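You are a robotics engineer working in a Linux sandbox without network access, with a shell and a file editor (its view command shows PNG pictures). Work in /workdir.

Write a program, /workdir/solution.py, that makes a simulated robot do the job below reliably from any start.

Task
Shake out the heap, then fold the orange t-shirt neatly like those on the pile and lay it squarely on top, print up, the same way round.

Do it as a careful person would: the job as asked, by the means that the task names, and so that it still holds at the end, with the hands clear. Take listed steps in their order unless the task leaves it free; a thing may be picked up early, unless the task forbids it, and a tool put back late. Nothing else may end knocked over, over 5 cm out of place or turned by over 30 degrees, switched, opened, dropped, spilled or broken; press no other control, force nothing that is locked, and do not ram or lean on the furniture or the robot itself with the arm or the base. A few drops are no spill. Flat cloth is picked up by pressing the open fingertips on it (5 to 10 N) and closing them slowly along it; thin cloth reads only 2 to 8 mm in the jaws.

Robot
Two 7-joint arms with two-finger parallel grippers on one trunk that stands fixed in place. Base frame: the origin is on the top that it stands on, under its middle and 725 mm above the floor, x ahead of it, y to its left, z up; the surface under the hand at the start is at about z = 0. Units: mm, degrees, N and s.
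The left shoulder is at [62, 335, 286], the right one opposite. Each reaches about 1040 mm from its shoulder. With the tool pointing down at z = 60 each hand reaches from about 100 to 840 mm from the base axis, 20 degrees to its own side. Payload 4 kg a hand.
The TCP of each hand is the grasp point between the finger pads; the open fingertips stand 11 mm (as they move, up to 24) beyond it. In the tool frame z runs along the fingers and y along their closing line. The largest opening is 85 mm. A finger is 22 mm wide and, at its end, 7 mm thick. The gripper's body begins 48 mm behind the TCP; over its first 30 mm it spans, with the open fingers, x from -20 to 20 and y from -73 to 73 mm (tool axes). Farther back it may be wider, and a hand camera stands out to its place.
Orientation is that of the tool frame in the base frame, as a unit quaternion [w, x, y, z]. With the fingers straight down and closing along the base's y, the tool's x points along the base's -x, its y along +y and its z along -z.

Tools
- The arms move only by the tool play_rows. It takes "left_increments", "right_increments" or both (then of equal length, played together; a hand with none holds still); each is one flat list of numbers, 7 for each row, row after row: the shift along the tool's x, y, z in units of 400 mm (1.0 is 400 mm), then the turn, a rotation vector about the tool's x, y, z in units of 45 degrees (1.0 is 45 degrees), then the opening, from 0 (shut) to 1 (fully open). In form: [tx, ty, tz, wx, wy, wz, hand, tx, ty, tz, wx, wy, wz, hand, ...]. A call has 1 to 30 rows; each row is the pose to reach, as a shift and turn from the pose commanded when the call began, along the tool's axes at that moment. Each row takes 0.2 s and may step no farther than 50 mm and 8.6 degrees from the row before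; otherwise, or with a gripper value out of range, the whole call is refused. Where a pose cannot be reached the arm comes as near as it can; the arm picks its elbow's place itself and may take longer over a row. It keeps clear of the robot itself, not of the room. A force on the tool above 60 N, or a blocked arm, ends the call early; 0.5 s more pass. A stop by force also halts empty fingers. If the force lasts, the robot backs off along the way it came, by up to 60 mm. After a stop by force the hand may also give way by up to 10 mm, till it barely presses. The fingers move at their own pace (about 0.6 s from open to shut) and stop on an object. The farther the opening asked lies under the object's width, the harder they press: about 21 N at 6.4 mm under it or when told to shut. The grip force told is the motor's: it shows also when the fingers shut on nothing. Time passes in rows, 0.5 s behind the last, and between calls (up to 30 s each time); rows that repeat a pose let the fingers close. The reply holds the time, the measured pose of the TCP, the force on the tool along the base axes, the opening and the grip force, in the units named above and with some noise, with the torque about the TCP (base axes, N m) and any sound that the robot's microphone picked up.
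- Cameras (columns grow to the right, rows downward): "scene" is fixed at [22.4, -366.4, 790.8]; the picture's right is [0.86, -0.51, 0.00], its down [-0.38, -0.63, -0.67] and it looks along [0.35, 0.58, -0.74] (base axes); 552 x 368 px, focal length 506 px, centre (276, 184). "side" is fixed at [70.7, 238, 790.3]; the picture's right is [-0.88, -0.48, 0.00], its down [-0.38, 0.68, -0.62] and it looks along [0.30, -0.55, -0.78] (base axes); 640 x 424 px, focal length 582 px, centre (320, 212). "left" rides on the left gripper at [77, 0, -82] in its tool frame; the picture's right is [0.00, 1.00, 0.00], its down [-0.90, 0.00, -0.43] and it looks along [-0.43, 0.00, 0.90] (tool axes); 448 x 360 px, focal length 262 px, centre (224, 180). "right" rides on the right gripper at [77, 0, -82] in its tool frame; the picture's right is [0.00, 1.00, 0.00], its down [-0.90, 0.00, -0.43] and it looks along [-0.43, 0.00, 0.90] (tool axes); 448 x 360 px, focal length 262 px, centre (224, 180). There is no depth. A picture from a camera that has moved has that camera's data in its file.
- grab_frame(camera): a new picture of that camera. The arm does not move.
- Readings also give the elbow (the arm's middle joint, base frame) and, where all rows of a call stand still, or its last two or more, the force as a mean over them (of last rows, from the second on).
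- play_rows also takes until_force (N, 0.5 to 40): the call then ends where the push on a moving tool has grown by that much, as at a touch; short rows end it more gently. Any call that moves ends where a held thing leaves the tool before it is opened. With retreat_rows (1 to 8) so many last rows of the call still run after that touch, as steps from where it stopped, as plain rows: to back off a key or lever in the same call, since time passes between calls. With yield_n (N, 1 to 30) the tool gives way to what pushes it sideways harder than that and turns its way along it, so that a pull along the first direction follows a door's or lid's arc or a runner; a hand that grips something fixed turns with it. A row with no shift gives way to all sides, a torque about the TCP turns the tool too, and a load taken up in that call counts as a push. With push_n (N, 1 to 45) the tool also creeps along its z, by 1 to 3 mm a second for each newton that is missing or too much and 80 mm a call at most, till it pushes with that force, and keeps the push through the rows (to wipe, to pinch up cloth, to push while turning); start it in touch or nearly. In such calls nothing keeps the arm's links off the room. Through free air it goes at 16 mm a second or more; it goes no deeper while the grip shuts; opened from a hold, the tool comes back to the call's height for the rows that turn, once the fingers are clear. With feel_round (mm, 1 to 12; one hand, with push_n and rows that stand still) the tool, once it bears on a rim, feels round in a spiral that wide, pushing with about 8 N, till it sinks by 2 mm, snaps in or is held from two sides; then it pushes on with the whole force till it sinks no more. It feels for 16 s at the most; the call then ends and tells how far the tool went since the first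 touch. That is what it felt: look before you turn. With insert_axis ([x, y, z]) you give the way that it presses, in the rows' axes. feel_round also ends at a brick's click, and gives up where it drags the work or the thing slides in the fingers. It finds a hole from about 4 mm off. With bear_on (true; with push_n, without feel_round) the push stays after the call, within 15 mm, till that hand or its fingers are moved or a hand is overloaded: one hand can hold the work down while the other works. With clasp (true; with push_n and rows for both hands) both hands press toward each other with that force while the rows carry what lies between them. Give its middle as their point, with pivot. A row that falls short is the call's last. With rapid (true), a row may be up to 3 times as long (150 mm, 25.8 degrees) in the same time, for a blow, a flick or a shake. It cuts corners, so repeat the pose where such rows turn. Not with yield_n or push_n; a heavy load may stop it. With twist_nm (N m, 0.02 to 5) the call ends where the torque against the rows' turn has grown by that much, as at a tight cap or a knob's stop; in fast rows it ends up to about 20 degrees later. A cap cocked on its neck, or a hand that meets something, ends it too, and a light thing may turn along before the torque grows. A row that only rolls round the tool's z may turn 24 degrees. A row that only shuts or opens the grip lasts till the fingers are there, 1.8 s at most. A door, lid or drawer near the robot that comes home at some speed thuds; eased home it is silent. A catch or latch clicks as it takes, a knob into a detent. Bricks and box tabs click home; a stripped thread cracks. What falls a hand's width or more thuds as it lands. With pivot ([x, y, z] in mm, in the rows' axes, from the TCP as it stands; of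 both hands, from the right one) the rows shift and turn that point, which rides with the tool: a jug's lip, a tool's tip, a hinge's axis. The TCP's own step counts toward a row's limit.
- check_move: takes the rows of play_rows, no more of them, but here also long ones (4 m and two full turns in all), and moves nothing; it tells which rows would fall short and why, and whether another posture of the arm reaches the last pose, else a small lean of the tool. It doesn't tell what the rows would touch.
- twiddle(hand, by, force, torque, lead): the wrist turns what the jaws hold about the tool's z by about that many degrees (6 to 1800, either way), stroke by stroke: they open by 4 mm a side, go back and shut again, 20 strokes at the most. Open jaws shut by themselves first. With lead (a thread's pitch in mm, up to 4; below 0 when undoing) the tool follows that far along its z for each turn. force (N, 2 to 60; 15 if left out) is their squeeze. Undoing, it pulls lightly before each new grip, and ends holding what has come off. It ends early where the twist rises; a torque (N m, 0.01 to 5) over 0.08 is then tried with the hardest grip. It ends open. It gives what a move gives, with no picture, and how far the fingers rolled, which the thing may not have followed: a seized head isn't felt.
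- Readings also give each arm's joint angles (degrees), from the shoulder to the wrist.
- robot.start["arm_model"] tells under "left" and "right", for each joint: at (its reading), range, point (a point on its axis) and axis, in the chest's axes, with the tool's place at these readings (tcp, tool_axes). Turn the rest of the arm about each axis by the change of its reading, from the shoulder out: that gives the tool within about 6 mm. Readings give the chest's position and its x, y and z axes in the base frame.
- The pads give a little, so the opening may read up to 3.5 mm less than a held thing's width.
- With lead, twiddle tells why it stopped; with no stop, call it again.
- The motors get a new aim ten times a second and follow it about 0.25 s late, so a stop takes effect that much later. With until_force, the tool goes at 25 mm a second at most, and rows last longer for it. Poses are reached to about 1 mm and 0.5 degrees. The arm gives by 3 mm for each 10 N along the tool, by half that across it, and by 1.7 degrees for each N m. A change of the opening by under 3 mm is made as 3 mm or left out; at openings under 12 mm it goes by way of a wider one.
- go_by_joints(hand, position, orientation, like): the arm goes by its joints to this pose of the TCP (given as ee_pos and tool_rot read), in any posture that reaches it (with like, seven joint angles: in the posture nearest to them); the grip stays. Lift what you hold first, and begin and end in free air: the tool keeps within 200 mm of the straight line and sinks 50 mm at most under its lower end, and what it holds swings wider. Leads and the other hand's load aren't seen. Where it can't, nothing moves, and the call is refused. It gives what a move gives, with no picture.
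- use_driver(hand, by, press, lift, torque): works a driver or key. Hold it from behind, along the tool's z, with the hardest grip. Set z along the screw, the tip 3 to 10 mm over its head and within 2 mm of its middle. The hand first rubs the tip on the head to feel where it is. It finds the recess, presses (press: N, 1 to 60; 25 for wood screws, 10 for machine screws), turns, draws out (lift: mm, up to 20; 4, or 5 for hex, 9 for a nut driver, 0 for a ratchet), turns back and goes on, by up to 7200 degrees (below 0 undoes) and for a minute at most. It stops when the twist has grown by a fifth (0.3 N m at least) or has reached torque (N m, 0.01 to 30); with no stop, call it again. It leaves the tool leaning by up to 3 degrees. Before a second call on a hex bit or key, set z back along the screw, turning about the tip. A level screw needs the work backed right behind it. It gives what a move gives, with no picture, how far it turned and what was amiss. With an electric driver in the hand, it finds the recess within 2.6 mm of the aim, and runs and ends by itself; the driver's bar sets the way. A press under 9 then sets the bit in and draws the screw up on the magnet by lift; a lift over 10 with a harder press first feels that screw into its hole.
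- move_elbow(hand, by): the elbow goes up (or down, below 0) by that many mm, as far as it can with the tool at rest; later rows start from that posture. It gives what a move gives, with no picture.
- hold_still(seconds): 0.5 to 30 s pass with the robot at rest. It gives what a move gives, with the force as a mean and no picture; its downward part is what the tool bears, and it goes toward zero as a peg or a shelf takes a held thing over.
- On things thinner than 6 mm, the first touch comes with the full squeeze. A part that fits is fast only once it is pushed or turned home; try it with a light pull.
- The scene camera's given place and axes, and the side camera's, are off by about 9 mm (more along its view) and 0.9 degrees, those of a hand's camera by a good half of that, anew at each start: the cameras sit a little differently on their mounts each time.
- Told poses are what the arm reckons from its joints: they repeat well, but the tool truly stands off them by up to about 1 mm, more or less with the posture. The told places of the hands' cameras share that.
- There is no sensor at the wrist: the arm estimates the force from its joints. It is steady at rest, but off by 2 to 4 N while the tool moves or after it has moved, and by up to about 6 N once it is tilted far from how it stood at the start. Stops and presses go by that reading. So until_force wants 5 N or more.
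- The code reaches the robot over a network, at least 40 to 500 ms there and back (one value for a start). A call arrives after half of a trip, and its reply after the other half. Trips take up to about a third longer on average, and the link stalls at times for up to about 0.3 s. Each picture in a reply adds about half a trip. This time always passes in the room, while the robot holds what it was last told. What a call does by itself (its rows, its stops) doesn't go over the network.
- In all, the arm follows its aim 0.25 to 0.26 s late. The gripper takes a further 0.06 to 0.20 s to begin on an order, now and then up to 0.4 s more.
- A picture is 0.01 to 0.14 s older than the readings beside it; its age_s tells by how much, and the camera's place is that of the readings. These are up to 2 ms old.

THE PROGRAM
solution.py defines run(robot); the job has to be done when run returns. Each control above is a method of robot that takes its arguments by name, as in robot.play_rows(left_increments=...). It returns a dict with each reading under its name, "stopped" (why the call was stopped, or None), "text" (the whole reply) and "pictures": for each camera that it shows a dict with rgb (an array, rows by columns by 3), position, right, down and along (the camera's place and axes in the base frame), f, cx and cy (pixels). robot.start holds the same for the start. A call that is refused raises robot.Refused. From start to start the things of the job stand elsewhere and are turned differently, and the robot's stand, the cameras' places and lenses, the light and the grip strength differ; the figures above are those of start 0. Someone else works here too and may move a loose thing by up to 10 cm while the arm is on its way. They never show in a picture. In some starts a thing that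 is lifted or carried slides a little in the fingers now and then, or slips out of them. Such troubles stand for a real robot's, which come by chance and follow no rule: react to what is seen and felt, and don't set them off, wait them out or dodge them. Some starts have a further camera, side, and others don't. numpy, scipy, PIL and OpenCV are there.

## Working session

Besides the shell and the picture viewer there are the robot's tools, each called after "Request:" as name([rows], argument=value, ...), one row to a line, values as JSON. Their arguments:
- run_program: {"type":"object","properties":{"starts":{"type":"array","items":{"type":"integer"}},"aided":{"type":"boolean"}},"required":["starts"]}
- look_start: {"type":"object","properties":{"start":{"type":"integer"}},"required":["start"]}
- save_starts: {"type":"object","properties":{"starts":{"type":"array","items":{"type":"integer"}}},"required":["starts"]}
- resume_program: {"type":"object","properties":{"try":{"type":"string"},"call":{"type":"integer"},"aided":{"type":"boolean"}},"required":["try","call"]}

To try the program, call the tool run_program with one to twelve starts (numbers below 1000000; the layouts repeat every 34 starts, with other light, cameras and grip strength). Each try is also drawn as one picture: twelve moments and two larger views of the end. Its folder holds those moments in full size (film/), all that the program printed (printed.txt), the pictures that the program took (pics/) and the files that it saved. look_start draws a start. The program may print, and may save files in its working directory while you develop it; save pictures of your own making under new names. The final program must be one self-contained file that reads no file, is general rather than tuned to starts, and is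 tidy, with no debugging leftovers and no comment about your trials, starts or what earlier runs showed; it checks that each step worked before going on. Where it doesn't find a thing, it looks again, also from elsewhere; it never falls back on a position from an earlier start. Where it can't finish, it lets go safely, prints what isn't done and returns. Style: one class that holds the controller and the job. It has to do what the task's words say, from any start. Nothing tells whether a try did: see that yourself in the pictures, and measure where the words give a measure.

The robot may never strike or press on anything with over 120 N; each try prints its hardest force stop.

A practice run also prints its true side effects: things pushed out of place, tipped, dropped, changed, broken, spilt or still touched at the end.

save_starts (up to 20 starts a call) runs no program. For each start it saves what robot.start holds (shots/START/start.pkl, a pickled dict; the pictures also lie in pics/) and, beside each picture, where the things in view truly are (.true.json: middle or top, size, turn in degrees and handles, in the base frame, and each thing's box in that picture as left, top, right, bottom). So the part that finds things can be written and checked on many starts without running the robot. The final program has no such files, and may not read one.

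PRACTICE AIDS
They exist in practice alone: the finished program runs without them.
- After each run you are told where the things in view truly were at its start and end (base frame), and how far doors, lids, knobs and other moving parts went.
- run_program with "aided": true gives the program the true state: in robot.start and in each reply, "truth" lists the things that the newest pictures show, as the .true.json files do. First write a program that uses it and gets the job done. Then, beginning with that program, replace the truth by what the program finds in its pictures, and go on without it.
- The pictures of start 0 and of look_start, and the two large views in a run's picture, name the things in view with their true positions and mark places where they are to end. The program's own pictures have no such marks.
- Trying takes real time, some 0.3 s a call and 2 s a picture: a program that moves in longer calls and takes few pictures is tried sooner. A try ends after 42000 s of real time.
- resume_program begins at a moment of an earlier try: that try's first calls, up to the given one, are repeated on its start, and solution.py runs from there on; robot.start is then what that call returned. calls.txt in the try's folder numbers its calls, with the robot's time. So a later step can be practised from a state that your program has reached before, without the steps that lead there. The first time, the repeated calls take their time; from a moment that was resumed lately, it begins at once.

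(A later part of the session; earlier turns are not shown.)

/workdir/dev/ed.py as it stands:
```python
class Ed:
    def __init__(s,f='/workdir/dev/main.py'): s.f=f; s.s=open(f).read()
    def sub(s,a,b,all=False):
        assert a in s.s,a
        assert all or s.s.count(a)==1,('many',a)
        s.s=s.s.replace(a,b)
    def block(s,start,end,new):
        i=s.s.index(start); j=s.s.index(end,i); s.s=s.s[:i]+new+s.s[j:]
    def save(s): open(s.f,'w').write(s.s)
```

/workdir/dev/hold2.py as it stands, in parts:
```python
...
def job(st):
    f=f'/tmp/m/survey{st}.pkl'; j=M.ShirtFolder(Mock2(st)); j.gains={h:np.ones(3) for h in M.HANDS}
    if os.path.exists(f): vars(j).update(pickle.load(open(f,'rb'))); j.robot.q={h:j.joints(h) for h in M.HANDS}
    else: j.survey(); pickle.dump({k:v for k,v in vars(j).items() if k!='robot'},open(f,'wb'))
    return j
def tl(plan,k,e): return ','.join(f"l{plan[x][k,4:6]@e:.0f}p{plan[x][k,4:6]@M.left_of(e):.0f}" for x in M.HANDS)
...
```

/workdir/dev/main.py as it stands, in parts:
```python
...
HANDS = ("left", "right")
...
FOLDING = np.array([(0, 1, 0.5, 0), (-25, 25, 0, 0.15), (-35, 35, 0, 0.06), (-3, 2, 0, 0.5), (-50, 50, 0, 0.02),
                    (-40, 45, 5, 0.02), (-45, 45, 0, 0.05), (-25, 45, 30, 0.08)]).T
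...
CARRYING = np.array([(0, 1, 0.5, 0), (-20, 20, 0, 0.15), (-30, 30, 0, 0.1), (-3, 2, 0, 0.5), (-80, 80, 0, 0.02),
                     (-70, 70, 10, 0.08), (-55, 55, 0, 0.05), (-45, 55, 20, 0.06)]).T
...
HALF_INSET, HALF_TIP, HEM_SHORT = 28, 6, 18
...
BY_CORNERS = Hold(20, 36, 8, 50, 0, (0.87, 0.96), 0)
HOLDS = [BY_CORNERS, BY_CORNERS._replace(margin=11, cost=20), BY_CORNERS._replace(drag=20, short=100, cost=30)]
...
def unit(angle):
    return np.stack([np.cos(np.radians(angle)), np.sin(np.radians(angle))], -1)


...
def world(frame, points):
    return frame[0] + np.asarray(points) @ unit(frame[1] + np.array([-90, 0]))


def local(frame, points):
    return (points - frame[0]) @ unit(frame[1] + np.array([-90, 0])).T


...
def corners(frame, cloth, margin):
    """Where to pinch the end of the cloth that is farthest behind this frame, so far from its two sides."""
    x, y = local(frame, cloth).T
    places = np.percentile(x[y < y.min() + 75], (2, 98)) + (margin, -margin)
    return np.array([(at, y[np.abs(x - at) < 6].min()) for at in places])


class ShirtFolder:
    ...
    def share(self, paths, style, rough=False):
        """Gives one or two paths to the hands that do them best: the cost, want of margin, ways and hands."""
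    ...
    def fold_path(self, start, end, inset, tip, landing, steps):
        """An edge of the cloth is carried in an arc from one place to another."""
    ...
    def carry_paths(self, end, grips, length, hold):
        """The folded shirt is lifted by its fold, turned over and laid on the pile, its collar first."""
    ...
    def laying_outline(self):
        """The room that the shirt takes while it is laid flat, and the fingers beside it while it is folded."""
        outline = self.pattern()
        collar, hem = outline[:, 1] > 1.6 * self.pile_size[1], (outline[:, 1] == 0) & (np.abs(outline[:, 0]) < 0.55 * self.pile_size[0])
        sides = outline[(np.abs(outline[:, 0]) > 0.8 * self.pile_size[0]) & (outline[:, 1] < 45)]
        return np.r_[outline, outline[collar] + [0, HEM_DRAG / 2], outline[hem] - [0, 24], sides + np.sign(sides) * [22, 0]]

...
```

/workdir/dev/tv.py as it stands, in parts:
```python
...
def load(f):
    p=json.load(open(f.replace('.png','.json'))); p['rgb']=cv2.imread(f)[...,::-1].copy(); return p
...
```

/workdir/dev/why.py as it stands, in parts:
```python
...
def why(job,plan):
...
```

View /tmp/f25.jpg

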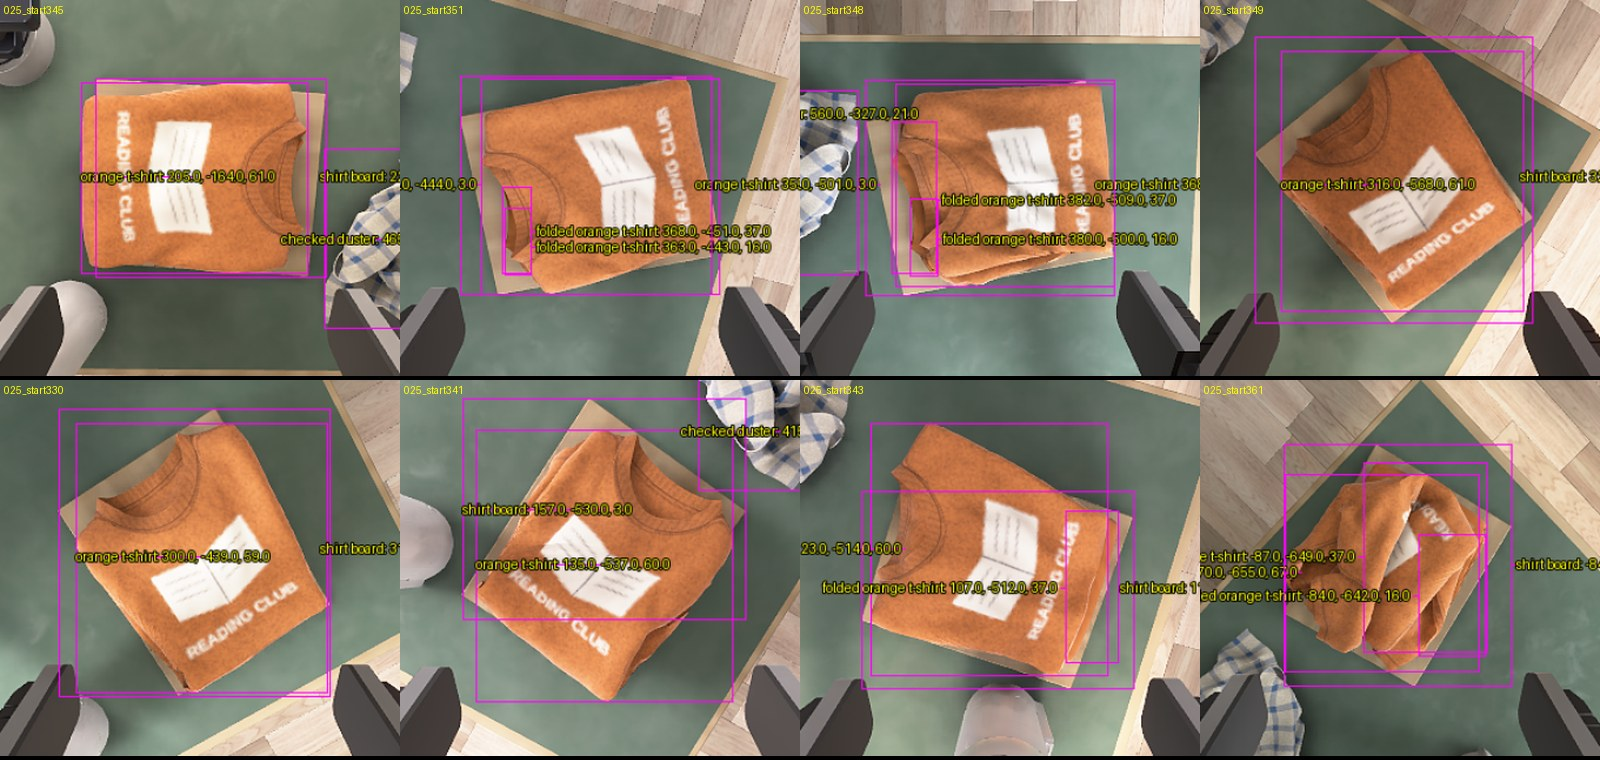

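```bash
cd /workdir/runs; ls -d 025*; for s in 341 345 351 348 349 330; do echo == $s; grep -E "top |stroke|lies_neatly|plan_carry" 025_start$s/log.txt 2>/dev/null | cut -c1-330; done
```

```text
025_start327
025_start329
025_start330
025_start341
025_start343
025_start345
025_start348
025_start349
025_start351
025_start361
025_start363
025_start377
== 341
[1712 213.7] plan_carry (8, 20, 0, 'size', [184, 233])
[2638 401.7] plan_carry (5, 20, 0, 'size', [198, 220])
[3085 453.1] top 0 ('err', [-31, -32], 'along', 2, 'turn', 6, 'ext', [-119, -127], [89, 109], 'off', 20) ('neck', [-33, 92], 'own', [[-84, 67], [25, 51], [-56, 11], [-53, -5]], 92.0) [0, 2]
[3205 464.1] stroke (21, 35)
[3210 468.7] top 1 ('err', [-3, -8], 'along', 10, 'turn', -2, 'ext', [-100, -124], [102, 115], 'off', 5) ('neck', [3, 99], 'own', [[-63, 75], [54, 51], [-33, 20], [-33, 2]], 87.0) [1, 2]
[3317 478.6] stroke (46, 16)
[3322 483.2] top 2 ('err', [7, 2], 'along', 12, 'turn', -5, 'ext', [-95, -126], [108, 117], 'off', 9) ('neck', [17, 102], 'own', [[-55, 80], [65, 51], [-25, 24], [-26, 6]], 87.0) [3, 2]
[3433 494.9] stroke (-51, -15)
[3437 498.3] top 3 ('err', [-6, -8], 'along', 13, 'turn', 0, 'ext', [-100, -122], [105, 122], 'off', 7) ('neck', [2, 105], 'own', [[-67, 84], [58, 54], [-34, 26], [-32, 6]], 87.0) [2, 2]
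[3547 508.9] stroke (46, 16)
[3552 513.2] top 4 ('err', [6, 2], 'along', 15, 'turn', -4, 'ext', [-95, -124], [110, 122], 'off', 12) ('neck', [16, 107], 'own', [[-57, 86], [69, 53], [-25, 28], [-27, 8]], 87.0) [3, 2]
[3552 513.2] lies_neatly True
== 345
[1149 206.0] plan_carry (0, 20, 0, 'size', [179, 228])
[1624 304.5] plan_carry (0, 20, 0, 'size', [184, 227])
[2036 347.5] top 0 ('err', [-5, -2], 'along', 4, 'turn', 1, 'ext', [-101, -122], [94, 108], 'off', 6) ('neck', [-3, 99], 'own', [[-54, 83], [45, 67], [-21, 8], [30, 18]], 83.0) [-1, 1]
[2036 347.5] lies_neatly True
== 351
[1064 189.9] plan_carry (1, 20, 0, 'size', [181, 228])
[1514 287.6] plan_carry (4, 20, 0, 'size', [198, 222])
[1826 320.0] top 0 ('err', [-15, -9], 'along', -7, 'turn', 5, 'ext', [-113, -122], [87, 106], 'off', 17) ('neck', [-20, 90], 'own', [[-78, 82], [19, 81], [-51, 24], [28, 24]], 81.0) [1, 1]
[1977 330.1] stroke (42, 17)
[1981 332.0] top 1 ('err', [-2, -2], 'along', -3, 'turn', 6, 'ext', [-105, -118], [93, 109], 'off', 8) ('neck', [-7, 92], 'own', [[-70, 86], [29, 82], [-45, 27], [33, 25]], 82.0) [3, 2]
[1981 332.0] lies_neatly True
== 348
[1638 204.6] plan_carry (0, 20, 0, 'size', [178, 221])
[2412 314.1] plan_carry (1, 20, 0, 'size', [200, 243])
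[2880 342.3] top 0 ('err', [-10, -8], 'along', -11, 'turn', -3, 'ext', [-101, -122], [96, 101], 'off', 9) ('neck', [-6, 83], 'own', [[-61, 92], [17, 62], [-7, -7], [43, -13]], 84.0) [-1, 2]
[2993 351.2] stroke (44, 16)
[2995 353.1] top 1 ('err', [3, 0], 'along', -8, 'turn', -1, 'ext', [-99, -121], [105, 103], 'off', 11) ('neck', [5, 84], 'own', [[-60, 91], [28, 66], [-4, -5], [45, -13]], 87.0) [1, 2]
[2995 353.1] lies_neatly True
== 349
[1415 173.3] plan_carry (0, 20, 0, 'size', [180, 225])
[1982 272.8] plan_carry (0, 20, 0, 'size', [184, 221])
[2385 305.1] top 0 ('err', [-5, -3], 'along', 7, 'turn', 0, 'ext', [-97, -110], [102, 111], 'off', 7) ('neck', [2, 98], 'own', [[-45, 88], [60, 91], [-17, 44], [-40, 22]], 83.0) [1, 0]
[2385 305.1] lies_neatly True
== 330
[1376 203.8] plan_carry (0, 20, 0, 'size', [179, 226])
[1832 327.2] plan_carry (0, 20, 0, 'size', [195, 229])
[2279 369.4] top 0 ('err', [0, 4], 'along', 6, 'turn', 1, 'ext', [-102, -117], [102, 117], 'off', 6) ('neck', [-2, 104], 'own', [[-64, 82], [53, 94], [-29, 45], [36, 35]], 81.0) [3, 2]
[2280 369.4] lies_neatly True
```

```bash
cd /workdir/runs; for s in 327 329 363; do echo == $s; ls 025_start$s; tail -3 025_start$s/log.txt | cut -c1-250; cat 025_start$s/printed.txt 2>/dev/null | tail -5; done; for d in */; do s=${d#*start}; s=${s%/}; l=$((s%34)); if [ $l = 21 -o $l = 23 -o $l = 3 ]; then echo "$d layout $l: $(grep -m1 -B1 choose_place $d/log.txt 2>/dev/null | cut -c1-120 | tr '\n' '|')"; fi; done
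```

```text
== 327
log.txt
pics
printed.txt
solution.py
space327.png
[  53  56.4] survey ('wall', 486, 0)
[  60  56.4] try_holds [(11, 0, 56), (20, 0, 67), (None, 0, 130)]
[2178  56.4] choose_place ([145, -126], 248, 'room', -12, [74, 13, 0, 2, 4], 'n', 0)
== 329
log.txt
pics
printed.txt
solution.py
space329.png
[  54  60.0] survey ('wall', 449, 0)
[ 117  60.0] try_holds [(None, 0, 130)]
[1989  60.0] choose_place ([99, -106], 247, 'room', -27, [0, 2, 8, 2, 36], 'n', 0)
== 363
log.txt
pics
printed.txt
solution.py
space363.png
[  44  54.9] survey ('wall', 451, 0)
[ 104  54.9] try_holds [(None, 0, 130)]
[2041  54.9] choose_place ([106, -105], 610, 'room', -17, [0, 2, 2, 5, 57], 'n', 0)
006_start3/ layout 3: 
008_start21/ layout 21: [  89  28.0] see_shirt #8 area 27 print False T own[[205, -392], [274, -368], [351, -456], [211, -307]] neck[368, -374, |[ 106  28.0] choose_place ([160, -270], 240, 'room', 51, [1, 0], 'n', 0)|
008_start23/ layout 23: [  88  26.9] see_shirt #8 area 34 print False T own[[106, -241], [174, -214], [255, -299], [109, -156]] neck[268, -217, |[ 109  26.9] choose_place ([182, -7], 196, 'room', 47, [1, 0], 'n', 0)|
008_start3/ layout 3: [  72  23.6] see_shirt #6 area 30 print False T own[[333, -293], [406, -296], [447, -405], [369, -216]] neck[492, -335, |[  73  23.6] choose_place ([400, -45], 105, 'room', 112, [1, 0], 'n', 0)|
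009_start21/ layout 21: [ 108  29.2] see_shirt #8 area 27 print False T own[[205, -392], [274, -368], [351, -456], [211, -307]] neck[368, -374, |[ 111  29.2] choose_place ([220, -45], 195, 'room', 57, [0, 0], 'n', 0)|
009_start3/ layout 3: [  89  23.8] see_shirt #6 area 30 print False T own[[333, -293], [406, -296], [447, -405], [369, -216]] neck[492, -335, |[  90  23.8] choose_place ([400, -45], 120, 'room', 80, [1, 0], 'n', 0)|
016_start139/ layout 3: 
016_start157/ layout 21: [ 168  58.0] survey ('wall', 495, 0)|[ 461  58.0] choose_place ([154, -135], 253, 'room', -24, [20, 7, 0, 9, 11], 'n', 0)|
016_start159/ layout 23: [ 197  66.7] survey ('wall', 436, 0)|[ 607  66.7] choose_place ([135, -134], 609, 'room', -22, [20, 42, 0, 8, 175], 'n', 0)|
019_start173/ layout 3: [ 148  37.4] try_holds [(140, None, 0), (-140, None, 0)]|[ 206  37.4] choose_place ([340, -120], 598, 'room', 68, [0, 0, 0, 4, 0], 'n', 0)|
020_start207/ layout 3: [ 120  40.2] try_holds [(0, (17, 17)), (180, (12, 12)), (180, None)]|[ 706  40.2] choose_place ([302, -80], 277, 'room', 90, [25, 0, 0, 0, 0], 'n', 0)|
024_start309/ layout 3: 
025_start327/ layout 21: [  60  56.4] try_holds [(11, 0, 56), (20, 0, 67), (None, 0, 130)]|[2178  56.4] choose_place ([145, -126], 248, 'room', -12, [74, 13, 0, 2, 4], 'n', 0)|
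025_start329/ layout 23: [ 117  60.0] try_holds [(None, 0, 130)]|[1989  60.0] choose_place ([99, -106], 247, 'room', -27, [0, 2, 8, 2, 36], 'n', 0)|
025_start343/ layout 3: [  34  33.3] try_holds [(20, 100, 60), (None, 0, 130)]|[ 213  33.3] choose_place ([295, -75], 585, 'room', 48, [2, 0, 0, 0, 0], 'n', 0)|
025_start361/ layout 21: [  48  50.8] try_holds [(None, 0, 130)]|[1364  50.8] choose_place ([145, -130], 244, 'room', -20, [0, 15, 0, 0, 10], 'n', 0)|
025_start363/ layout 23: [ 104  54.9] try_holds [(None, 0, 130)]|[2041  54.9] choose_place ([106, -105], 610, 'room', -17, [0, 2, 2, 5, 57], 'n', 0)|
025_start377/ layout 3: [  68  39.7] try_holds [(20, 100, 57), (11, 0, 119), (None, 0, 130)]|[ 326  39.7] choose_place ([321, 20], 141, 'room', 60, [0, 0, 0, 2, 0], 'n', 0)|
```

```bash
cd /workdir/runs; cut -c1-260 025_start377/log.txt | tail -32; echo; cut -c1-300 025_start343/log.txt | tail -22
```

```text
[ 995 216.1] pinch (True, 'want', 0, [(1.4, 28), (2.5, 26)], {'r': ([401, -255], 'l-3p0', 30), 'l': ([124, -66], 'l-3p0', 31)}, 60)
[1093 224.5] swing ('left', True, 1)
[1095 226.9] swing ('right', True, 1)
[1097 228.1] see_shirt #24 c65 area 101 print False T own[[607, -13], [507, -148], [230, 64], [338, 166]] neck[196, 125, 5] open0.68 top38.0
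[1097 228.1] fold_side True
[1107 235.3] swing ('right', True, 0)
[1159 240.7] pinch (True, 'want', 0, [(2.9, 28), (2.2, 28)], {'r': ([591, 7], 'l-3p19', 18), 'l': ([382, 195], 'l-3p1', 30)}, 70)
[1243 248.2] swing ('left', True, 2)
[1245 251.3] swing ('right', True, 1)
[1248 252.6] see_shirt #28 c75 area 76 print False T own[[528, -114], [503, -152], [227, 59], [276, 97]] neck[195, 122, 5] open0.5 top33.0
[1248 252.6] fold_side True
[1248 252.6] align [[[516, -149], 139.5], 433]
[1279 252.6] pinch (False, 'want', 38, None, {'r': ([473, -205], 'l-6p11', 29), 'l': ([563, -95], 'l-6p12', 17)}, 75)
[1288 265.2] swing ('left', True, 7)
[1289 265.2] see_shirt #30 c77 area 74 print False T own[[528, -114], [503, -152], [227, 59], [276, 97]] neck[195, 122, 5] open0.5 top33.0
[1319 265.2] pinch (False, 'want', 39, None, {'r': ([473, -205], 'l-7p2', 26), 'l': ([560, -96], 'l-5p8', 17)}, 77)
[1327 277.4] swing ('left', True, 7)
[1328 277.4] see_shirt #32 c79 area 74 print False T own[[528, -114], [503, -152], [227, 59], [276, 97]] neck[195, 122, 5] open0.5 top33.0
[1361 277.4] pinch (False, 'want', 42, None, {'r': ([471, -204], 'l-5p16', 20), 'l': ([560, -96], 'l-6p9', 25)}, 79)
[1370 290.0] swing ('left', True, 7)
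[1371 290.0] see_shirt #34 c81 area 73 print False T own[[528, -114], [503, -152], [227, 59], [276, 97]] neck[195, 122, 5] open0.5 top33.0
[1401 290.0] route (['l', 'r', 'l', 'r'], 19)
[1414 309.4] swing ('right', False, 86)
[1415 309.4] route (['l', 'l', 'r'], 19)
[1418 313.5] swing ('left', True, 1)
[1420 316.4] swing ('right', False, 86)
[1421 316.4] route (['l', 'r', 'lr'], 22)
[1427 324.4] pinch (False, 'want', 22, None, {'l': ([471, -204], 'l-4p2', 2), 'r': ([560, -96], 'l-6p1', 5)}, 89)
[1431 329.8] swing ('left', True, 0)
[1432 331.0] swing ('right', True, 1)
[1433 331.0] see_shirt #36 c92 area 75 print False T own[[528, -114], [503, -152], [227, 59], [276, 97]] neck[195, 122, 5] open0.5 top33.0
[1433 331.0] end T own[[528, -114], [503, -152], [227, 59], [276, 97]] neck[195, 122, 5] open0.5 top33.0 [[142.0, 52.0, 4.0], [465.0, -207.0, 3.0], [569.0, -87.0, 10.0], [270.0, 174.0, 26.0]]

[1362 271.5] swing ('right', True, 2)
[1400 276.9] pinch (True, 'want', 0, [(3.2, 28), (1.7, 26)], {'l': ([539, 56], 'l-6p3', 27), 'r': ([436, 159], 'l-6p19', 19)}, 81)
[1486 292.6] swing ('right', True, 0)
[1487 292.6] see_shirt #34 c86 area 40 print False T own[[169, -176], [198, -204], [212, -89], [259, -134]] neck[195, -204, 2] open0.26 top39.0
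[1494 302.6] swing ('left', True, 1)
[1495 302.6] study_pile ([[107, -512], 358], [193, 234], 48, 'T', ([109.0, -512.0, 37.0], -2.0))
[1499 302.6] plan_carry (1, 20, 100, 'size', [189, 221])
[1505 311.1] swing ('right', True, 0)
[1556 316.5] pinch (True, 'want', 1, [(8.1, 32), (6.4, 30)], {'r': ([377, -97], 'l-8p18', 20), 'l': ([279, -4], 'l-8p0', 43)}, 94)
[1556 316.5] tilts -7 {'r': (10, 0), 'l': (8, -31)}
[1556 316.5] tilts -3 {'r': (20, 4), 'l': (-37, -22)}
[1762 326.7] route (['l', 'r', 'l'], 22)
[1770 336.9] swing ('right', True, 3)
[1771 336.9] top 0 ('err', [8, 11], 'along', 117, 'turn', -2, 'ext', [-98, -106], [102, 173], 'off', 56) ('neck', [8, 185], 'own', [[-49, 143], [66, 160], [-18, 147], [17, 111]], 81.0) [0, 2]
[1776 341.1] swing ('right', True, 2)
[1873 348.8] pinch (False, 'want', 0, [(85.3, 360), (3.2, 77)], {'r': ([90, -512], 'l-8p15', 25)}, 107)
[1877 351.7] swing ('right', True, 6)
[1953 356.6] pinch (True, 'want', 0, [(85.3, 360), (3.2, 78)], {'r': ([90, -512], 'l-8p15', 25)}, 112)
[2035 364.7] swing ('right', True, 2)
[2036 364.7] top 1 ('err', [6, 6], 'along', 28, 'turn', -2, 'ext', [-98, -109], [117, 133], 'off', 21) ('neck', [10, 120], 'own', [[-42, 102], [70, 113], [-18, 80], [17, 34]], 80.0) [0, 0]
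[2036 364.7] lies_neatly False
[2036 364.7] end T own[[210, -474], [217, -586], [187, -497], [140, -531]] neck[226, -526, 42] open0.28 top80.0 [[25.0, -418.0, 69.0], [21.0, -587.0, 73.0], [215.0, -632.0, 61.0], [222.0, -420.0, 58.0]]
```

```bash
cd /workdir/runs; cut -c1-280 025_start361/log.txt
```

```text
[   0   0.0] 361 {'HOLDS': []}
[   1   0.0] route (['r', 'l', 'r', 'l'], 20)
[  12  12.2] swing ('left', True, 1)
[  13  13.8] swing ('right', True, 8)
[  18  18.1] swing ('left', True, 30)
[  21  21.4] swing ('right', True, 3)
[  23  23.6] swing ('left', True, 30)
[  28  29.2] swing ('left', True, 0)
[  32  34.2] swing ('right', True, 5)
[  36  37.1] swing ('right', True, 11)
[  36  37.1] study_pile ([[-93, -655], 16], [191, 228], 50, 'T', ([-87.0, -649.0, 37.0], 16.0))
[  40  41.8] swing ('right', True, 4)
[  45  47.6] play ["stopped in row 20 (right hand): the force on the tool changed by as much as was asked; the commanded pose now lies on the row's line, as far along as "]
[  47  49.0] feel_pile 49
[  48  50.8] study_pile ([[-91, -656], 17], [190, 229], 49, 'T', ([-87.0, -649.0, 37.0], 16.0))
[  48  50.8] survey ('wall', 495, 0)
[  48  50.8] try_holds [(None, 0, 130)]
[1364  50.8] choose_place ([145, -130], 244, 'room', -20, [0, 15, 0, 0, 10], 'n', 0)
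[1389  89.3] swing ('left', True, 3)
[1390  91.4] swing ('right', True, 1)
[1392  91.4] see_shirt #9 c21 area 30 print False T own[[205, -392], [274, -368], [351, -456], [211, -307]] neck[368, -374, 5] open0.21 top111.0
[1863  91.4] choose_place ([217, -150], 252, 'room', 43, [3, 5], 'n', 0)
[1891 126.4] swing ('left', True, 0)
[1899 136.4] swing ('right', True, 2)
[2165 149.1] pinch (True, 'want', 3, [(3.2, 26), (7.2, 27)], {'l': ([189, -283], 'l-9p2', 28), 'r': ([372, -460], 'l-7p2', 20)}, 27)
[2457 163.1] shake ([3.2, 6.8], 'span', 411)
[2610 171.5] route (['r', 'l', 'r'], 21)
[2623 185.6] swing ('right', True, 14)
[2630 191.4] calibrate ('left', [-0.2, 2.5])
[2637 200.0] swing ('left', True, 1)
[2644 207.6] swing ('right', True, 6)
[2645 208.4] swing ('right', True, 6)
[2652 214.3] calibrate ('right', [-3.0, -2.6])
[2659 220.9] swing ('right', True, 2)
[2660 220.9] see_shirt #17 c45 area 92 print False T own[[108, 24], [403, -84], [371, -354], [-9, -208]] neck[216, -160, 6] open0.64 top35.0
[2660 220.9] find_hem [[[253, -24], 248], 160]
[2660 220.9] align [[[268, -28], 237.1], 319]
[2668 220.9] route (['l', 'r', 'l'], 22)
[2684 239.6] swing ('right', True, 1)
[2748 250.0] pinch (True, 'want', 5, [(3.6, 28), (3.2, 26)], {'l': ([380, -78], 'l-3p19', 18), 'r': ([122, 22], 'l-5p0', 5)}, 52)
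[3071 269.6] swing ('left', True, 5)
[3082 270.5] swing ('right', True, 7)
[3087 270.5] see_shirt #21 c58 area 134 print False T own[[116, 159], [395, 37], [239, -233], [-69, -122]] neck[120, -256, 3] open0.88 top40.0
[3087 270.5] find_hem [[[256, 99], 244], 160]
[3087 270.5] align [[[254, 102], 246.8], 407]
[3087 270.5] collar_shows no
[3317 289.1] pinch (True, 'want', 5, [(3.6, 28), (3.6, 26)], {'l': ([379, 37], 'l-4p19', 17), 'r': ([133, 162], 'l-1p0', 7)}, 62)
[3534 302.6] play ['the right upper arm leant on something, up to 4 N']
[3591 309.8] swing ('left', True, 0)
[3594 309.8] see_shirt #25 c67 area 134 print False T own[[112, 156], [380, 35], [222, -251], [-45, -124]] neck[114, -266, 3] open0.88 top32.0
[3594 309.8] find_hem [[[260, 106], 244], 160]
[3594 309.8] align [[[251, 113], 250.7], 422]
[3594 309.8] lies_flat True
[3595 309.8] plan_carry (0, None, 0, 'size', [179, 224])
[3620 309.8] route (['l', 'r', 'r'], 18)
[3785 342.0] swing ('left', True, 1)
[3812 346.6] swing ('right', True, 2)
[3896 357.9] pinch (True, 'want', 13, [(2.5, 28), (2.5, 27)], {'r': ([384, -4], 'l-1p20', 4), 'l': ([310, -176], 'l-4p26', 30)}, 74)
[4002 367.1] swing ('right', True, 0)
[4042 371.6] swing ('left', True, 3)
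[4056 373.2] swing ('right', True, 6)
[4060 373.2] see_shirt #29 c80 area 112 print False T own[[114, 156], [299, 47], [205, -236], [-45, -124]] neck[109, -272, 2] open0.73 top43.0
[4109 379.5] swing ('right', True, 2)
[4156 384.8] swing ('left', True, 1)
[4212 390.2] deepen 
[4344 400.1] nip_deeper (['left'], True, [6.1, 85.3])
[4344 400.1] pinch (True, 'want', 0, [(6.1, 28), (85.3, 361)], {'l': ([276, -243], 'l0p0', 27)}, 88)
[4421 409.7] swing ('left', True, 3)
[4430 411.2] swing ('right', True, 1)
[4432 411.2] see_shirt #32 c93 area 110 print False T own[[114, 156], [299, 48], [194, -243], [-45, -124]] neck[108, -272, 2] open0.72 top42.0
[4432 411.2] fold_side True
[4476 419.4] swing ('right', True, 7)
[4503 423.3] swing ('left', True, 1)
[4547 428.8] play ['right hand out of reach, approached as far as the arm can: row 8 (row 8: joint 4 at its end (1 is at the shoulder); short by 1.0 mm and 0.0 degrees)']
[4547 428.8] pinch (True, 'want', 6, [(2.5, 27), (1.4, 28)], {'l': ([101, 146], 'l-2p14', 30), 'r': ([-69, -116], 'l-6p7', 32)}, 99)
[4611 439.2] swing ('left', True, 2)
[4612 440.5] swing ('right', True, 1)
[4613 440.5] see_shirt #36 c104 area 83 print False T own[[206, 128], [300, 47], [213, -251], [168, -200]] neck[125, -286, 2] open0.54 top39.0
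[4613 440.5] fold_side True
[4613 440.5] align [[[244, 120], 254.2], 439]
[4617 440.5] route (['l', 'r', 'l'], 22)
[4626 452.6] swing ('left', True, 0)
[4631 458.3] swing ('right', True, 3)
[4635 463.2] swing ('left', True, 2)
[4674 470.0] pinch (True, 'want', 6, [(5.8, 28), (5.8, 27)], {'l': ([320, 82], 'l-6p0', 7), 'r': ([174, 149], 'l-6p0', 41)}, 112)
[4755 477.4] route (['l', 'r', 'l'], 21)
[4842 489.1] swing ('right', True, 6)
[4845 489.1] see_shirt #40 c118 area 46 print False T own[[50, -280], [207, -291], [213, -256], [168, -205]] neck[122, -285, 2] open0.29 top43.0
[4919 499.1] swing ('right', True, 5)
[4963 504.9] swing ('left', True, 1)
[4965 504.9] study_pile ([[-89, -651], 17], [190, 230], 49, 'T', ([-87.0, -649.0, 37.0], 16.0))
[4966 504.9] plan_carry (0, None, 0, 'size', [241, 226])
[4984 507.6] swing ('left', True, 3)
[5037 515.0] swing ('right', True, 1)
[5096 521.8] pinch (True, 'want', 0, [(85.3, 360), (6.8, 27)], {'r': ([188, -94], 'l-10p0', 26)}, 126)
[5096 521.8] tilts -7 {'r': (-30, -1)}
[5096 521.8] tilts -3 {'r': (26, 0)}
[5202 533.6] route (['l', 'r', 'r'], 37)
[5211 543.2] swing ('right', True, 4)
[5213 545.5] swing ('right', True, 5)
[5213 545.5] top 0 None ('neck', [-8, 85], 'own', [[-57, 124], [110, 79], [27, 138], [6, 35]], 99.0) [-1, 3]
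[5213 545.5] end T own[[13, -561], [18, -734], [50, -637], [-54, -647]] neck[-10, -619, 56] open0.28 top99.0 [[-178.0, -595.0, 63.0], [-183.0, -705.0, 74.0], [27.0, -734.0, 36.0], [17.0, -554.0, 52.0]]
```

```bash
cd /workdir/dev; cat hold2.py; cat why.py; sed -n 80,130p wrap.py; cat allmock.sh; ls ../runs/025_start377 | head -30; cut -c1-220 ../runs/025_start377/log.txt | head -42
```

```text
import sys,os,time,pickle; sys.path.insert(0,'/workdir/dev')
from mock2 import *
import main as M
from why import why
def job(st):
    f=f'/tmp/m/survey{st}.pkl'; j=M.ShirtFolder(Mock2(st)); j.gains={h:np.ones(3) for h in M.HANDS}
    if os.path.exists(f): vars(j).update(pickle.load(open(f,'rb'))); j.robot.q={h:j.joints(h) for h in M.HANDS}
    else: j.survey(); pickle.dump({k:v for k,v in vars(j).items() if k!='robot'},open(f,'wb'))
    return j
def tl(plan,k,e): return ','.join(f"l{plan[x][k,4:6]@e:.0f}p{plan[x][k,4:6]@M.left_of(e):.0f}" for x in M.HANDS)
if __name__=='__main__':
  for st in map(int,sys.argv[1:]):
    j=job(st); print(st,j.pile[0].round(),round(j.pile[1]))
    for hold in (M.BY_FOLD._replace(margins=(20,20)),M.BY_FOLD._replace(margins=(40,40)),M.BY_SHOULDERS):
      for cut in (0,1,2):
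        grips = np.array([(1, 0), (-1, 0)]) * (np.c_[list(hold.margins)] - hold.widths[1] * j.pile_size[0] / 2)
        paths = j.carry_paths((j.pile[0], j.pile[1] - hold.end), grips, j.pile_size[1], hold)
        paths=[p[-5:len(p)-cut].copy() for p in paths]
        for p in paths: p[-1,4]=2
        c,w,plan,h=j.share(paths,M.CARRYING); e=M.unit(j.pile[1]-hold.end)
        print('  ',hold.end,hold.margins,cut,f'c{c:.0f} w{w:.0f}',h[0],tl(plan,2,e),'|',tl(plan,-3,e),why(j,plan),flush=True)
import sys; sys.path.insert(0,'/workdir/dev')
from main import *
import main, mock2
def parts(job,hand,q):
    balls=job.balls(hand,q); x,y,z=np.moveaxis(balls,-1,0); along,wall=np.moveaxis(-local(job.wall,balls[...,:2]),-1,0)
    P={'wall':wall-RADII-(2*np.abs(q[...,2:3])+3*over(35-np.abs(q[...,5:6])))*ELBOW_SHARE,'sill':np.sqrt(over(wall-62)**2+over(np.abs(z-185)-20)**2+over(job.sill-along)**2)-RADII,
       'foot':np.sqrt(over(np.abs(x+25)-65)**2+y**2+over(z-100)**2)-32-RADII,'mast':np.hypot(np.hypot(x+.3*over(z-110),y),over(z-900))-22-RADII}
    for side,s in job.shoulder.items():
        g=np.minimum(np.hypot(norm(balls[...,:2]-s[:2]),over(z-s[2]))-55,norm(balls-s)-78)-RADII
        if side==hand: g[...,11:]=999
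        P['base'+side[0]]=g
    P['table']=z+15-RADII; P['things']=np.hypot(lookup(job.things,balls[...,:2]),over(z-45))+15-RADII; P['table'][...,0]=P['things'][...,0]=999
    low,high=job.arm[hand]['range'].T; P['joint']=np.minimum(q-low,high-q)*[3,3,3,7,3,4,3]; P['stretch']=2*(q[...,3:4]-12); P['wrist']=14+np.abs(q[...,5:6])
    return P
def why(job,plan):
    out=[]; B={}
    for h,w in plan.items():
        poses=between(w,120,30); q=job.track(h,job.solve(h,w[0]),poses); B[h]=job.balls(h,q)
        for k,v in parts(job,h,q).items():
            if v.min()<21:
                i,j=np.unravel_index(v.argmin(),v.shape); out.append(f'{h[0]}:{k}{j}@{norm(w[:,:3]-poses[i,:3]).argmin()}/{len(w)}={v.min():.0f}')
        m=norm(job.chain(h,q)[0]-poses[:,:3]).max(); jp=np.abs(np.diff(q,axis=0)).max(initial=0)
        if m>4: out.append(f'{h[0]}:miss{m:.0f}')
        if jp>57: out.append(f'{h[0]}:jump{jp:.0f}')
    a=job.apart(*[job.rate(h,w[None],np.zeros(1))[3][0] for h,w in plan.items()]); t=np.arange(len(a))/2
    if a.min()<21: out.append(f'apart@{t[a.argmin()]:.1f}={a.min():.0f}')
    return ' '.join(out)
        np.save(f'cloth{len(shots)}.npy', job.cloth.astype('f4')) if not mock else None
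        if not mock: pickle.dump({k: v for k, v in vars(job).items() if k in STATE}, open(f'state{len(calls)}.pkl', 'wb'))
        return f"#{len(shots)} c{len(calls)} area {len(job.cloth) * CELL ** 2 / 1000:.0f} print {job.print_up} " + T()
    spy('see_shirt', seen)
    spy('find_hem', lambda r: str(R(r)))
    spy('align', lambda r, f, **k: [[R(r[0][0]), round(float(r[0][1]), 1)], R(r[1])])
    spy('is_oblong', lambda r: None if r else 'NO')
    spy('deepen', lambda r, *a: '')
    spy('lies_flat', lambda r, *a: r)
    spy('fold_side', lambda r, *a: r)
    def charted(r, p):
        if not mock or os.environ.get('CHART'): cv2.imwrite(f'space{st}.png', np.clip(128 + job.space * 2, 0, 255).astype('u1')[::-1, ::-1])
    spy('chart_table', charted)
    def film(tag):
        for cam in ('scene', 'side'):
            try: cv2.imwrite(f'shot_{tag}_{cam}.png', grab(camera=cam)['pictures'][cam]['rgb'][..., ::-1])
            except Exception: pass
    job.film = film
    extra(job, say, spy, truth, R, T)
    if resumed:
        vars(job).update(pickle.load(open('/workdir/runs/' + RESUME['state'], 'rb'))); job.work = lambda: RESUME['go'](job)
    try:
        job.run()
    except Exception:
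        say(traceback.format_exc()[-900:]); print('crash')
    if not mock: pickle.dump(squints, open('squints.pkl', 'wb')); pickle.dump(calls, open('calls.pkl', 'wb'))
    say('end', T(), truth.get('o', {}).get('corners'))
#!/bin/bash
# runs the mock on the given layouts (default all), two at a time
mkdir -p /tmp/m; L=${@:-$(seq 0 33)}
echo $L | tr ' ' '\n' | OMP_NUM_THREADS=1 OPENBLAS_NUM_THREADS=1 xargs -P2 -I{} sh -c 'python3 /workdir/dev/mock2.py {} > /tmp/m/{}.log 2>&1'
for s in $L; do echo -n "$s: "; grep -E "choose_place|pinch|why|Not done|Error|route|False, " /tmp/m/$s.log | sed -E "s/^\[[^]]*\] //; s/pinch \(True, 'want', ([0-9]+).*/w\1/; s/choose_place \((.*), 'n', .*/(\1)/; s/'//g; s/, /,/g; s/route \((.*)\)/R\1/" | tr '\n' ' '; tail -1 /tmp/m/$s.log | cut -c1-12; done
calls.pkl
calls.txt
cloth16.npy
cloth20.npy
cloth24.npy
cloth28.npy
cloth30.npy
cloth32.npy
cloth34.npy
cloth36.npy
cloth8.npy
film
film.png
log.txt
pics
printed.txt
solution.py
space377.png
squints.pkl
state17.pkl
state42.pkl
state54.pkl
state65.pkl
state75.pkl
state77.pkl
state79.pkl
state81.pkl
state92.pkl
[   0   0.0] 377 {}
[   5   4.7] swing ('left', True, 2)
[  10  10.2] swing ('right', True, 4)
[  19  19.0] swing ('left', True, 3)
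[  20  20.9] swing ('right', True, 0)
[  27  26.4] swing ('right', True, 0)
[  27  26.4] study_pile ([[111, -514], 360], [187, 230], 50, 'T', ([109.0, -512.0, 37.0], -2.0))
[  31  30.3] swing ('right', True, 2)
[  36  35.7] play ["stopped in row 19 (right hand): the force on the tool changed by as much as was asked; the commanded pose now lies on the row's line, as far along as "]
[  38  36.9] feel_pile 48
[  40  39.7] swing ('right', True, 1)
[  40  39.7] study_pile ([[110, -515], 0], [190, 228], 48, 'T', ([109.0, -512.0, 37.0], -2.0))
[  40  39.7] survey ('wall', 700, 0)
[  68  39.7] try_holds [(20, 100, 57), (11, 0, 119), (None, 0, 130)]
[ 326  39.7] choose_place ([321, 20], 141, 'room', 60, [0, 0, 0, 2, 0], 'n', 0)
[ 345  74.7] swing ('left', True, 2)
[ 346  76.3] swing ('right', True, 0)
[ 348  76.3] see_shirt #8 c17 area 31 print False T own[[333, -293], [406, -296], [447, -405], [369, -216]] neck[492, -335, 5] open0.2 top111.0
[ 356  76.3] choose_place ([400, -45], 120, 'room', 78, [0, 1], 'n', 0)
[ 374  82.3] swing ('left', True, 1)
[ 383  95.9] swing ('right', True, 0)
[ 434 103.5] pinch (True, 'want', 0, [(4.0, 27), (4.3, 27)], {'l': ([355, -186], 'l-1p0', 20), 'r': ([465, -418], 'l-16p1', 14)}, 23)
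[ 594 116.9] shake ([3.6, 4.3], 'span', 412)
[ 664 127.3] swing ('left', True, 1)
[ 666 131.2] swing ('right', True, 5)
[ 667 132.0] swing ('right', True, 5)
[ 673 139.0] calibrate ('left', [0.4, 2.5])
[ 673 139.0] route (['l', 'r', 'l'], 28)
[ 679 147.7] swing ('left', True, 8)
[ 680 149.3] swing ('right', True, 2)
[ 686 155.0] calibrate ('right', [-2.5, 0.1])
[ 689 158.9] swing ('left', True, 1)
[ 690 160.4] swing ('right', True, 0)
[ 692 160.4] see_shirt #16 c42 area 93 print False T own[[602, -71], [333, -228], [144, -31], [499, 167]] neck[390, -33, 6] open0.65 top37.0
[ 692 160.4] find_hem [[[476, -148], 122], 164]
[ 692 160.4] align [[[475, -151], 119.6], 284]
[ 711 173.4] swing ('left', True, 0)
[ 712 175.1] swing ('right', True, 1)
[ 747 180.3] pinch (True, 'want', 0, [(3.2, 28), (2.5, 26)], {'r': ([354, -219], 'l-3p0', 21), 'l': ([596, -72], 'l-3p19', 20)}, 49)
[ 907 199.8] swing ('right', True, 4)
[ 909 199.8] see_shirt #20 c54 area 136 print False T own[[605, -10], [415, -263], [169, -23], [338, 166]] neck[195, 120, 8] open0.89 top38.0
[ 909 199.8] find_hem [[[516, -142], 140], 162]
```

```bash
cd /workdir/dev; cat > fu1.py <<'EOF'
import sys,pickle; sys.path.insert(0,'/workdir/dev')
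from hold2 import *
from main import *
j=job(3); vars(j).update(pickle.load(open('/workdir/runs/025_start377/state75.pkl','rb')))
frame=(np.array([516.,-149]),139.5)
y=local(frame,j.cloth)[:,1]
def test(starts,ends,tag):
    paths=[j.fold_path(a,b,HALF_INSET,HALF_TIP,20,6) for a,b in zip(world(frame,starts),world(frame,ends))]
    t=time.time(); c,w,plan,h=j.share(paths,FOLDING); print(tag,starts.round().tolist(),round(c),round(w),h,why(j,plan),round(time.time()-t),flush=True)
s=corners(frame,j.cloth,8); e=np.c_[s[:,0]-s[:,0].mean(),[y.max()-HEM_SHORT]*2]; test(s,e,'as run')
s2=np.array([(-79.,0),(79,0)]); test(s2,s2+[0,410],'79')
test(s,e-[0,25],'shorter')
EOF
OMP_NUM_THREADS=1 python fu1.py
```

```text
as run [[-71.0, -4.0], [72.0, -0.0]] 132 35 ('right', 'left') apart@1.0=-13 9
79 [[-79.0, 0.0], [79.0, 0.0]] 139 38 ('right', 'left') apart@1.0=-16 9
shorter [[-71.0, -4.0], [72.0, -0.0]] 113 28 ('left', 'right') apart@0.0=-6 9
```

```bash
cd /workdir/dev; cat > fu2.py <<'EOF'
import sys,pickle; sys.path.insert(0,'/workdir/dev')
from hold2 import *
from main import *
j=job(3); vars(j).update(pickle.load(open('/workdir/runs/025_start377/state75.pkl','rb')))
o=j.laying_outline().mean(0); fr=(np.array([321.,20])-world((0,141),o),141); print(fr)
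def test(frame,half,steps,rough,tag=''):
    s=np.array([(-half,0.),(half,0)])
    paths=[j.fold_path(a,b,HALF_INSET,HALF_TIP,20,steps) for a,b in zip(world(frame,s),world(frame,s+[0,412]))]
    t=time.time(); c,w,plan,h=j.share(paths,FOLDING,rough); print(np.round(frame[0]),frame[1],half,steps,rough,round(c),round(w),h,why(j,plan),[ (round(plan[x][2,3]%360)) for x in HANDS],round(time.time()-t),flush=True)
for half in (79,71):
  for steps in (2,6):
    test(fr,half,steps,True); test(fr,half,steps,False)
f2=(np.array([516.,-149]),139.5)
test(f2,79,2,True); test(f2,79,2,False)
EOF
OMP_NUM_THREADS=1 python fu2.py
```

```text
(array([ 528.51264253, -148.0404246 ]), 141)
[ 529. -148.] 141 79 2 True 50 13 ('right', 'left') r:miss5 apart@2.0=9 [49, 206] 0
[ 529. -148.] 141 79 2 False 139 35 ('right', 'left') apart@2.5=-13 [47, 229] 8
[ 529. -148.] 141 79 6 True 27 2 ('right', 'left') r:miss5 [49, 211] 0
[ 529. -148.] 141 79 6 False 200 45 ('right', 'left') apart@2.5=-23 [54, 241] 9
[ 529. -148.] 141 71 2 True 46 13 ('right', 'left') apart@2.0=9 [49, 216] 0
[ 529. -148.] 141 71 2 False 179 40 ('right', 'left') apart@2.0=-18 [52, 231] 8
[ 529. -148.] 141 71 6 True 51 15 ('right', 'left') apart@2.0=7 [49, 206] 0
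[ 529. -148.] 141 71 6 False 223 47 ('right', 'left') apart@2.5=-25 [54, 237] 9
[ 516. -149.] 139.5 79 2 True 24 1 ('right', 'left')  [47, 212] 0
[ 516. -149.] 139.5 79 2 False 81 23 ('left', 'right') apart@3.5=-1 [60, 70] 8
```

```bash
cd /workdir/dev; python - <<'EOF'
from ed import Ed
e=Ed()
e.sub("alone.size // 60 + 1)[:12]:","alone.size // 60 + 1):")
e.save()
EOF
OMP_NUM_THREADS=1 python fu2.py; OMP_NUM_THREADS=1 python fu1.py
```

```text
(array([ 528.51264253, -148.0404246 ]), 141)
[ 529. -148.] 141 79 2 True 40 7 ('right', 'left') apart@2.0=15 [26, 208] 0
[ 529. -148.] 141 79 2 False 22 0 ('right', 'left')  [48, 212] 2
[ 529. -148.] 141 79 6 True 31 2 ('right', 'left') l:miss5 r:miss5 [48, 212] 0
[ 529. -148.] 141 79 6 False 18 0 ('right', 'left')  [51, 51] 2
[ 529. -148.] 141 71 2 True 26 0 ('right', 'left')  [48, 51] 0
[ 529. -148.] 141 71 2 False 17 0 ('right', 'left')  [51, 52] 2
[ 529. -148.] 141 71 6 True 23 2 ('right', 'left') r:joint6@10/11=20 [52, 54] 0
[ 529. -148.] 141 71 6 False 18 0 ('right', 'left')  [51, 54] 2
[ 516. -149.] 139.5 79 2 True 18 0 ('right', 'left')  [49, 52] 0
[ 516. -149.] 139.5 79 2 False 17 0 ('right', 'left')  [49, 52] 2
as run [[-71.0, -4.0], [72.0, -0.0]] 21 1 ('right', 'left')  3
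79 [[-79.0, 0.0], [79.0, 0.0]] 18 0 ('right', 'left')  3
shorter [[-71.0, -4.0], [72.0, -0.0]] 18 0 ('right', 'left')  3
```

```bash
cd /workdir/dev; python - <<'EOF'
from ed import Ed
e=Ed()
e.sub("best = np.argsort(cost)[:50]","best = np.argsort(cost)[:64]")
e.save()
EOF
cat > hold5.py <<'EOF'
from hold2 import *
from main import *
for st in map(int,sys.argv[1:]):
    j=job(st); print(st,j.pile[0].round(),round(j.pile[1]))
    for hold in HOLDS+[BY_CORNERS._replace(drag=20,short=50)]:
        grips = np.array([(-1, 0), (1, 0)]) * (np.mean(hold.widths) * j.pile_size[0] / 2 - hold.margin)
        paths = j.carry_paths(j.pile, grips, j.pile_size[1], hold); t=time.time()
        c,w,plan,h=j.share([p[-5:] for p in paths],CARRYING); e=unit(j.pile[1]+180)
        print('  ',hold.margin,hold.short,f'c{c:.0f} w{w:.0f}',h[0],tl(plan,2,e),'|',tl(plan,-3,e),why(j,plan),f'{time.time()-t:.0f}s',flush=True)
EOF
export OMP_NUM_THREADS=1; (python hold5.py 3 21 > /tmp/a.txt &  python hold5.py 23 1 > /tmp/b.txt; wait); cat /tmp/a.txt /tmp/b.txt
```

```text
3 [ 102. -513.] 358
   20 0 c190 w40 right l10p-41,l8p-8 | l-45p-13,l16p-4 l:baser1@8/9=-18 l:joint3@8/9=14 l:stretch0@8/9=-16 4s
   11 0 c64 w7 left l-33p-77,l70p34 | l-43p-49,l36p21 l:baser9@8/9=19 l:things2@6/9=19 apart@4.0=15 3s
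   20 100 c15 w0 right l9p-35,l11p1 | l-45p-23,l23p1  1s
   20 50 c53 w2 left l-34p-80,l70p34 | l-33p-44,l50p9 apart@2.0=20 3s
21 [ -94. -648.] 16
   20 0 c33 w7 right l12p-46,l8p-14 | l-39p-50,l20p-4 l:mast13@3/9=16 l:baser4@2/9=15 l:things1@6/9=16 l:wrist0@5/9=17 1s
   11 0 c20 w3 right l10p-44,l9p-22 | l-35p-43,l20p-1 l:baser5@3/9=19 l:wrist0@7/9=20 2s
   20 100 c56 w17 right l28p-41,l6p-17 | l-12p-35,l20p-0 l:mast13@1/9=5 l:baser5@3/9=5 l:stretch0@0/9=6 l:miss17 4s
   20 50 c20 w1 right l14p-45,l4p-19 | l-25p-40,l19p4  1s
23 [ -80. -524.] 0
   20 0 c117 w28 right l35p-22,l7p-22 | l-6p-22,l0p10 l:mast13@1/9=-6 l:baser5@3/9=-6 l:stretch0@1/9=1 l:miss24 7s
   11 0 c135 w31 right l35p-20,l10p-19 | l-14p-32,l12p6 l:mast13@1/9=-7 l:baser3@3/9=-9 l:stretch0@1/9=-2 l:miss27 apart@2.0=15 6s
   20 100 c246 w35 left l42p-48,l-38p2 | l5p-41,l-45p25 l:mast13@6/9=15 l:baser5@1/9=16 l:stretch0@6/9=15 r:wall10@0/9=15 r:baser4@5/9=1 r:joint5@0/9=7 apart@6.0=-13 7s
   20 50 c174 w35 right l40p-21,l5p-9 | l-3p-25,l21p10 l:mast13@1/9=-12 l:baser5@3/9=-13 l:stretch0@1/9=-8 l:miss26 apart@0.5=9 6s
1 [ 148. -541.] 356
   20 0 c29 w6 right l12p-36,l10p0 | l-45p-25,l21p-0 l:baser5@6/9=16 l:stretch0@8/9=16 2s
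   11 0 c39 w11 right l10p-34,l10p0 | l-45p-23,l20p0 l:baser1@8/9=11 l:stretch0@8/9=12 3s
   20 100 c8 w0 right l11p-44,l10p0 | l-12p-21,l20p0  1s
   20 50 c14 w0 right l10p-43,l10p0 | l-39p-27,l20p0  1s
```

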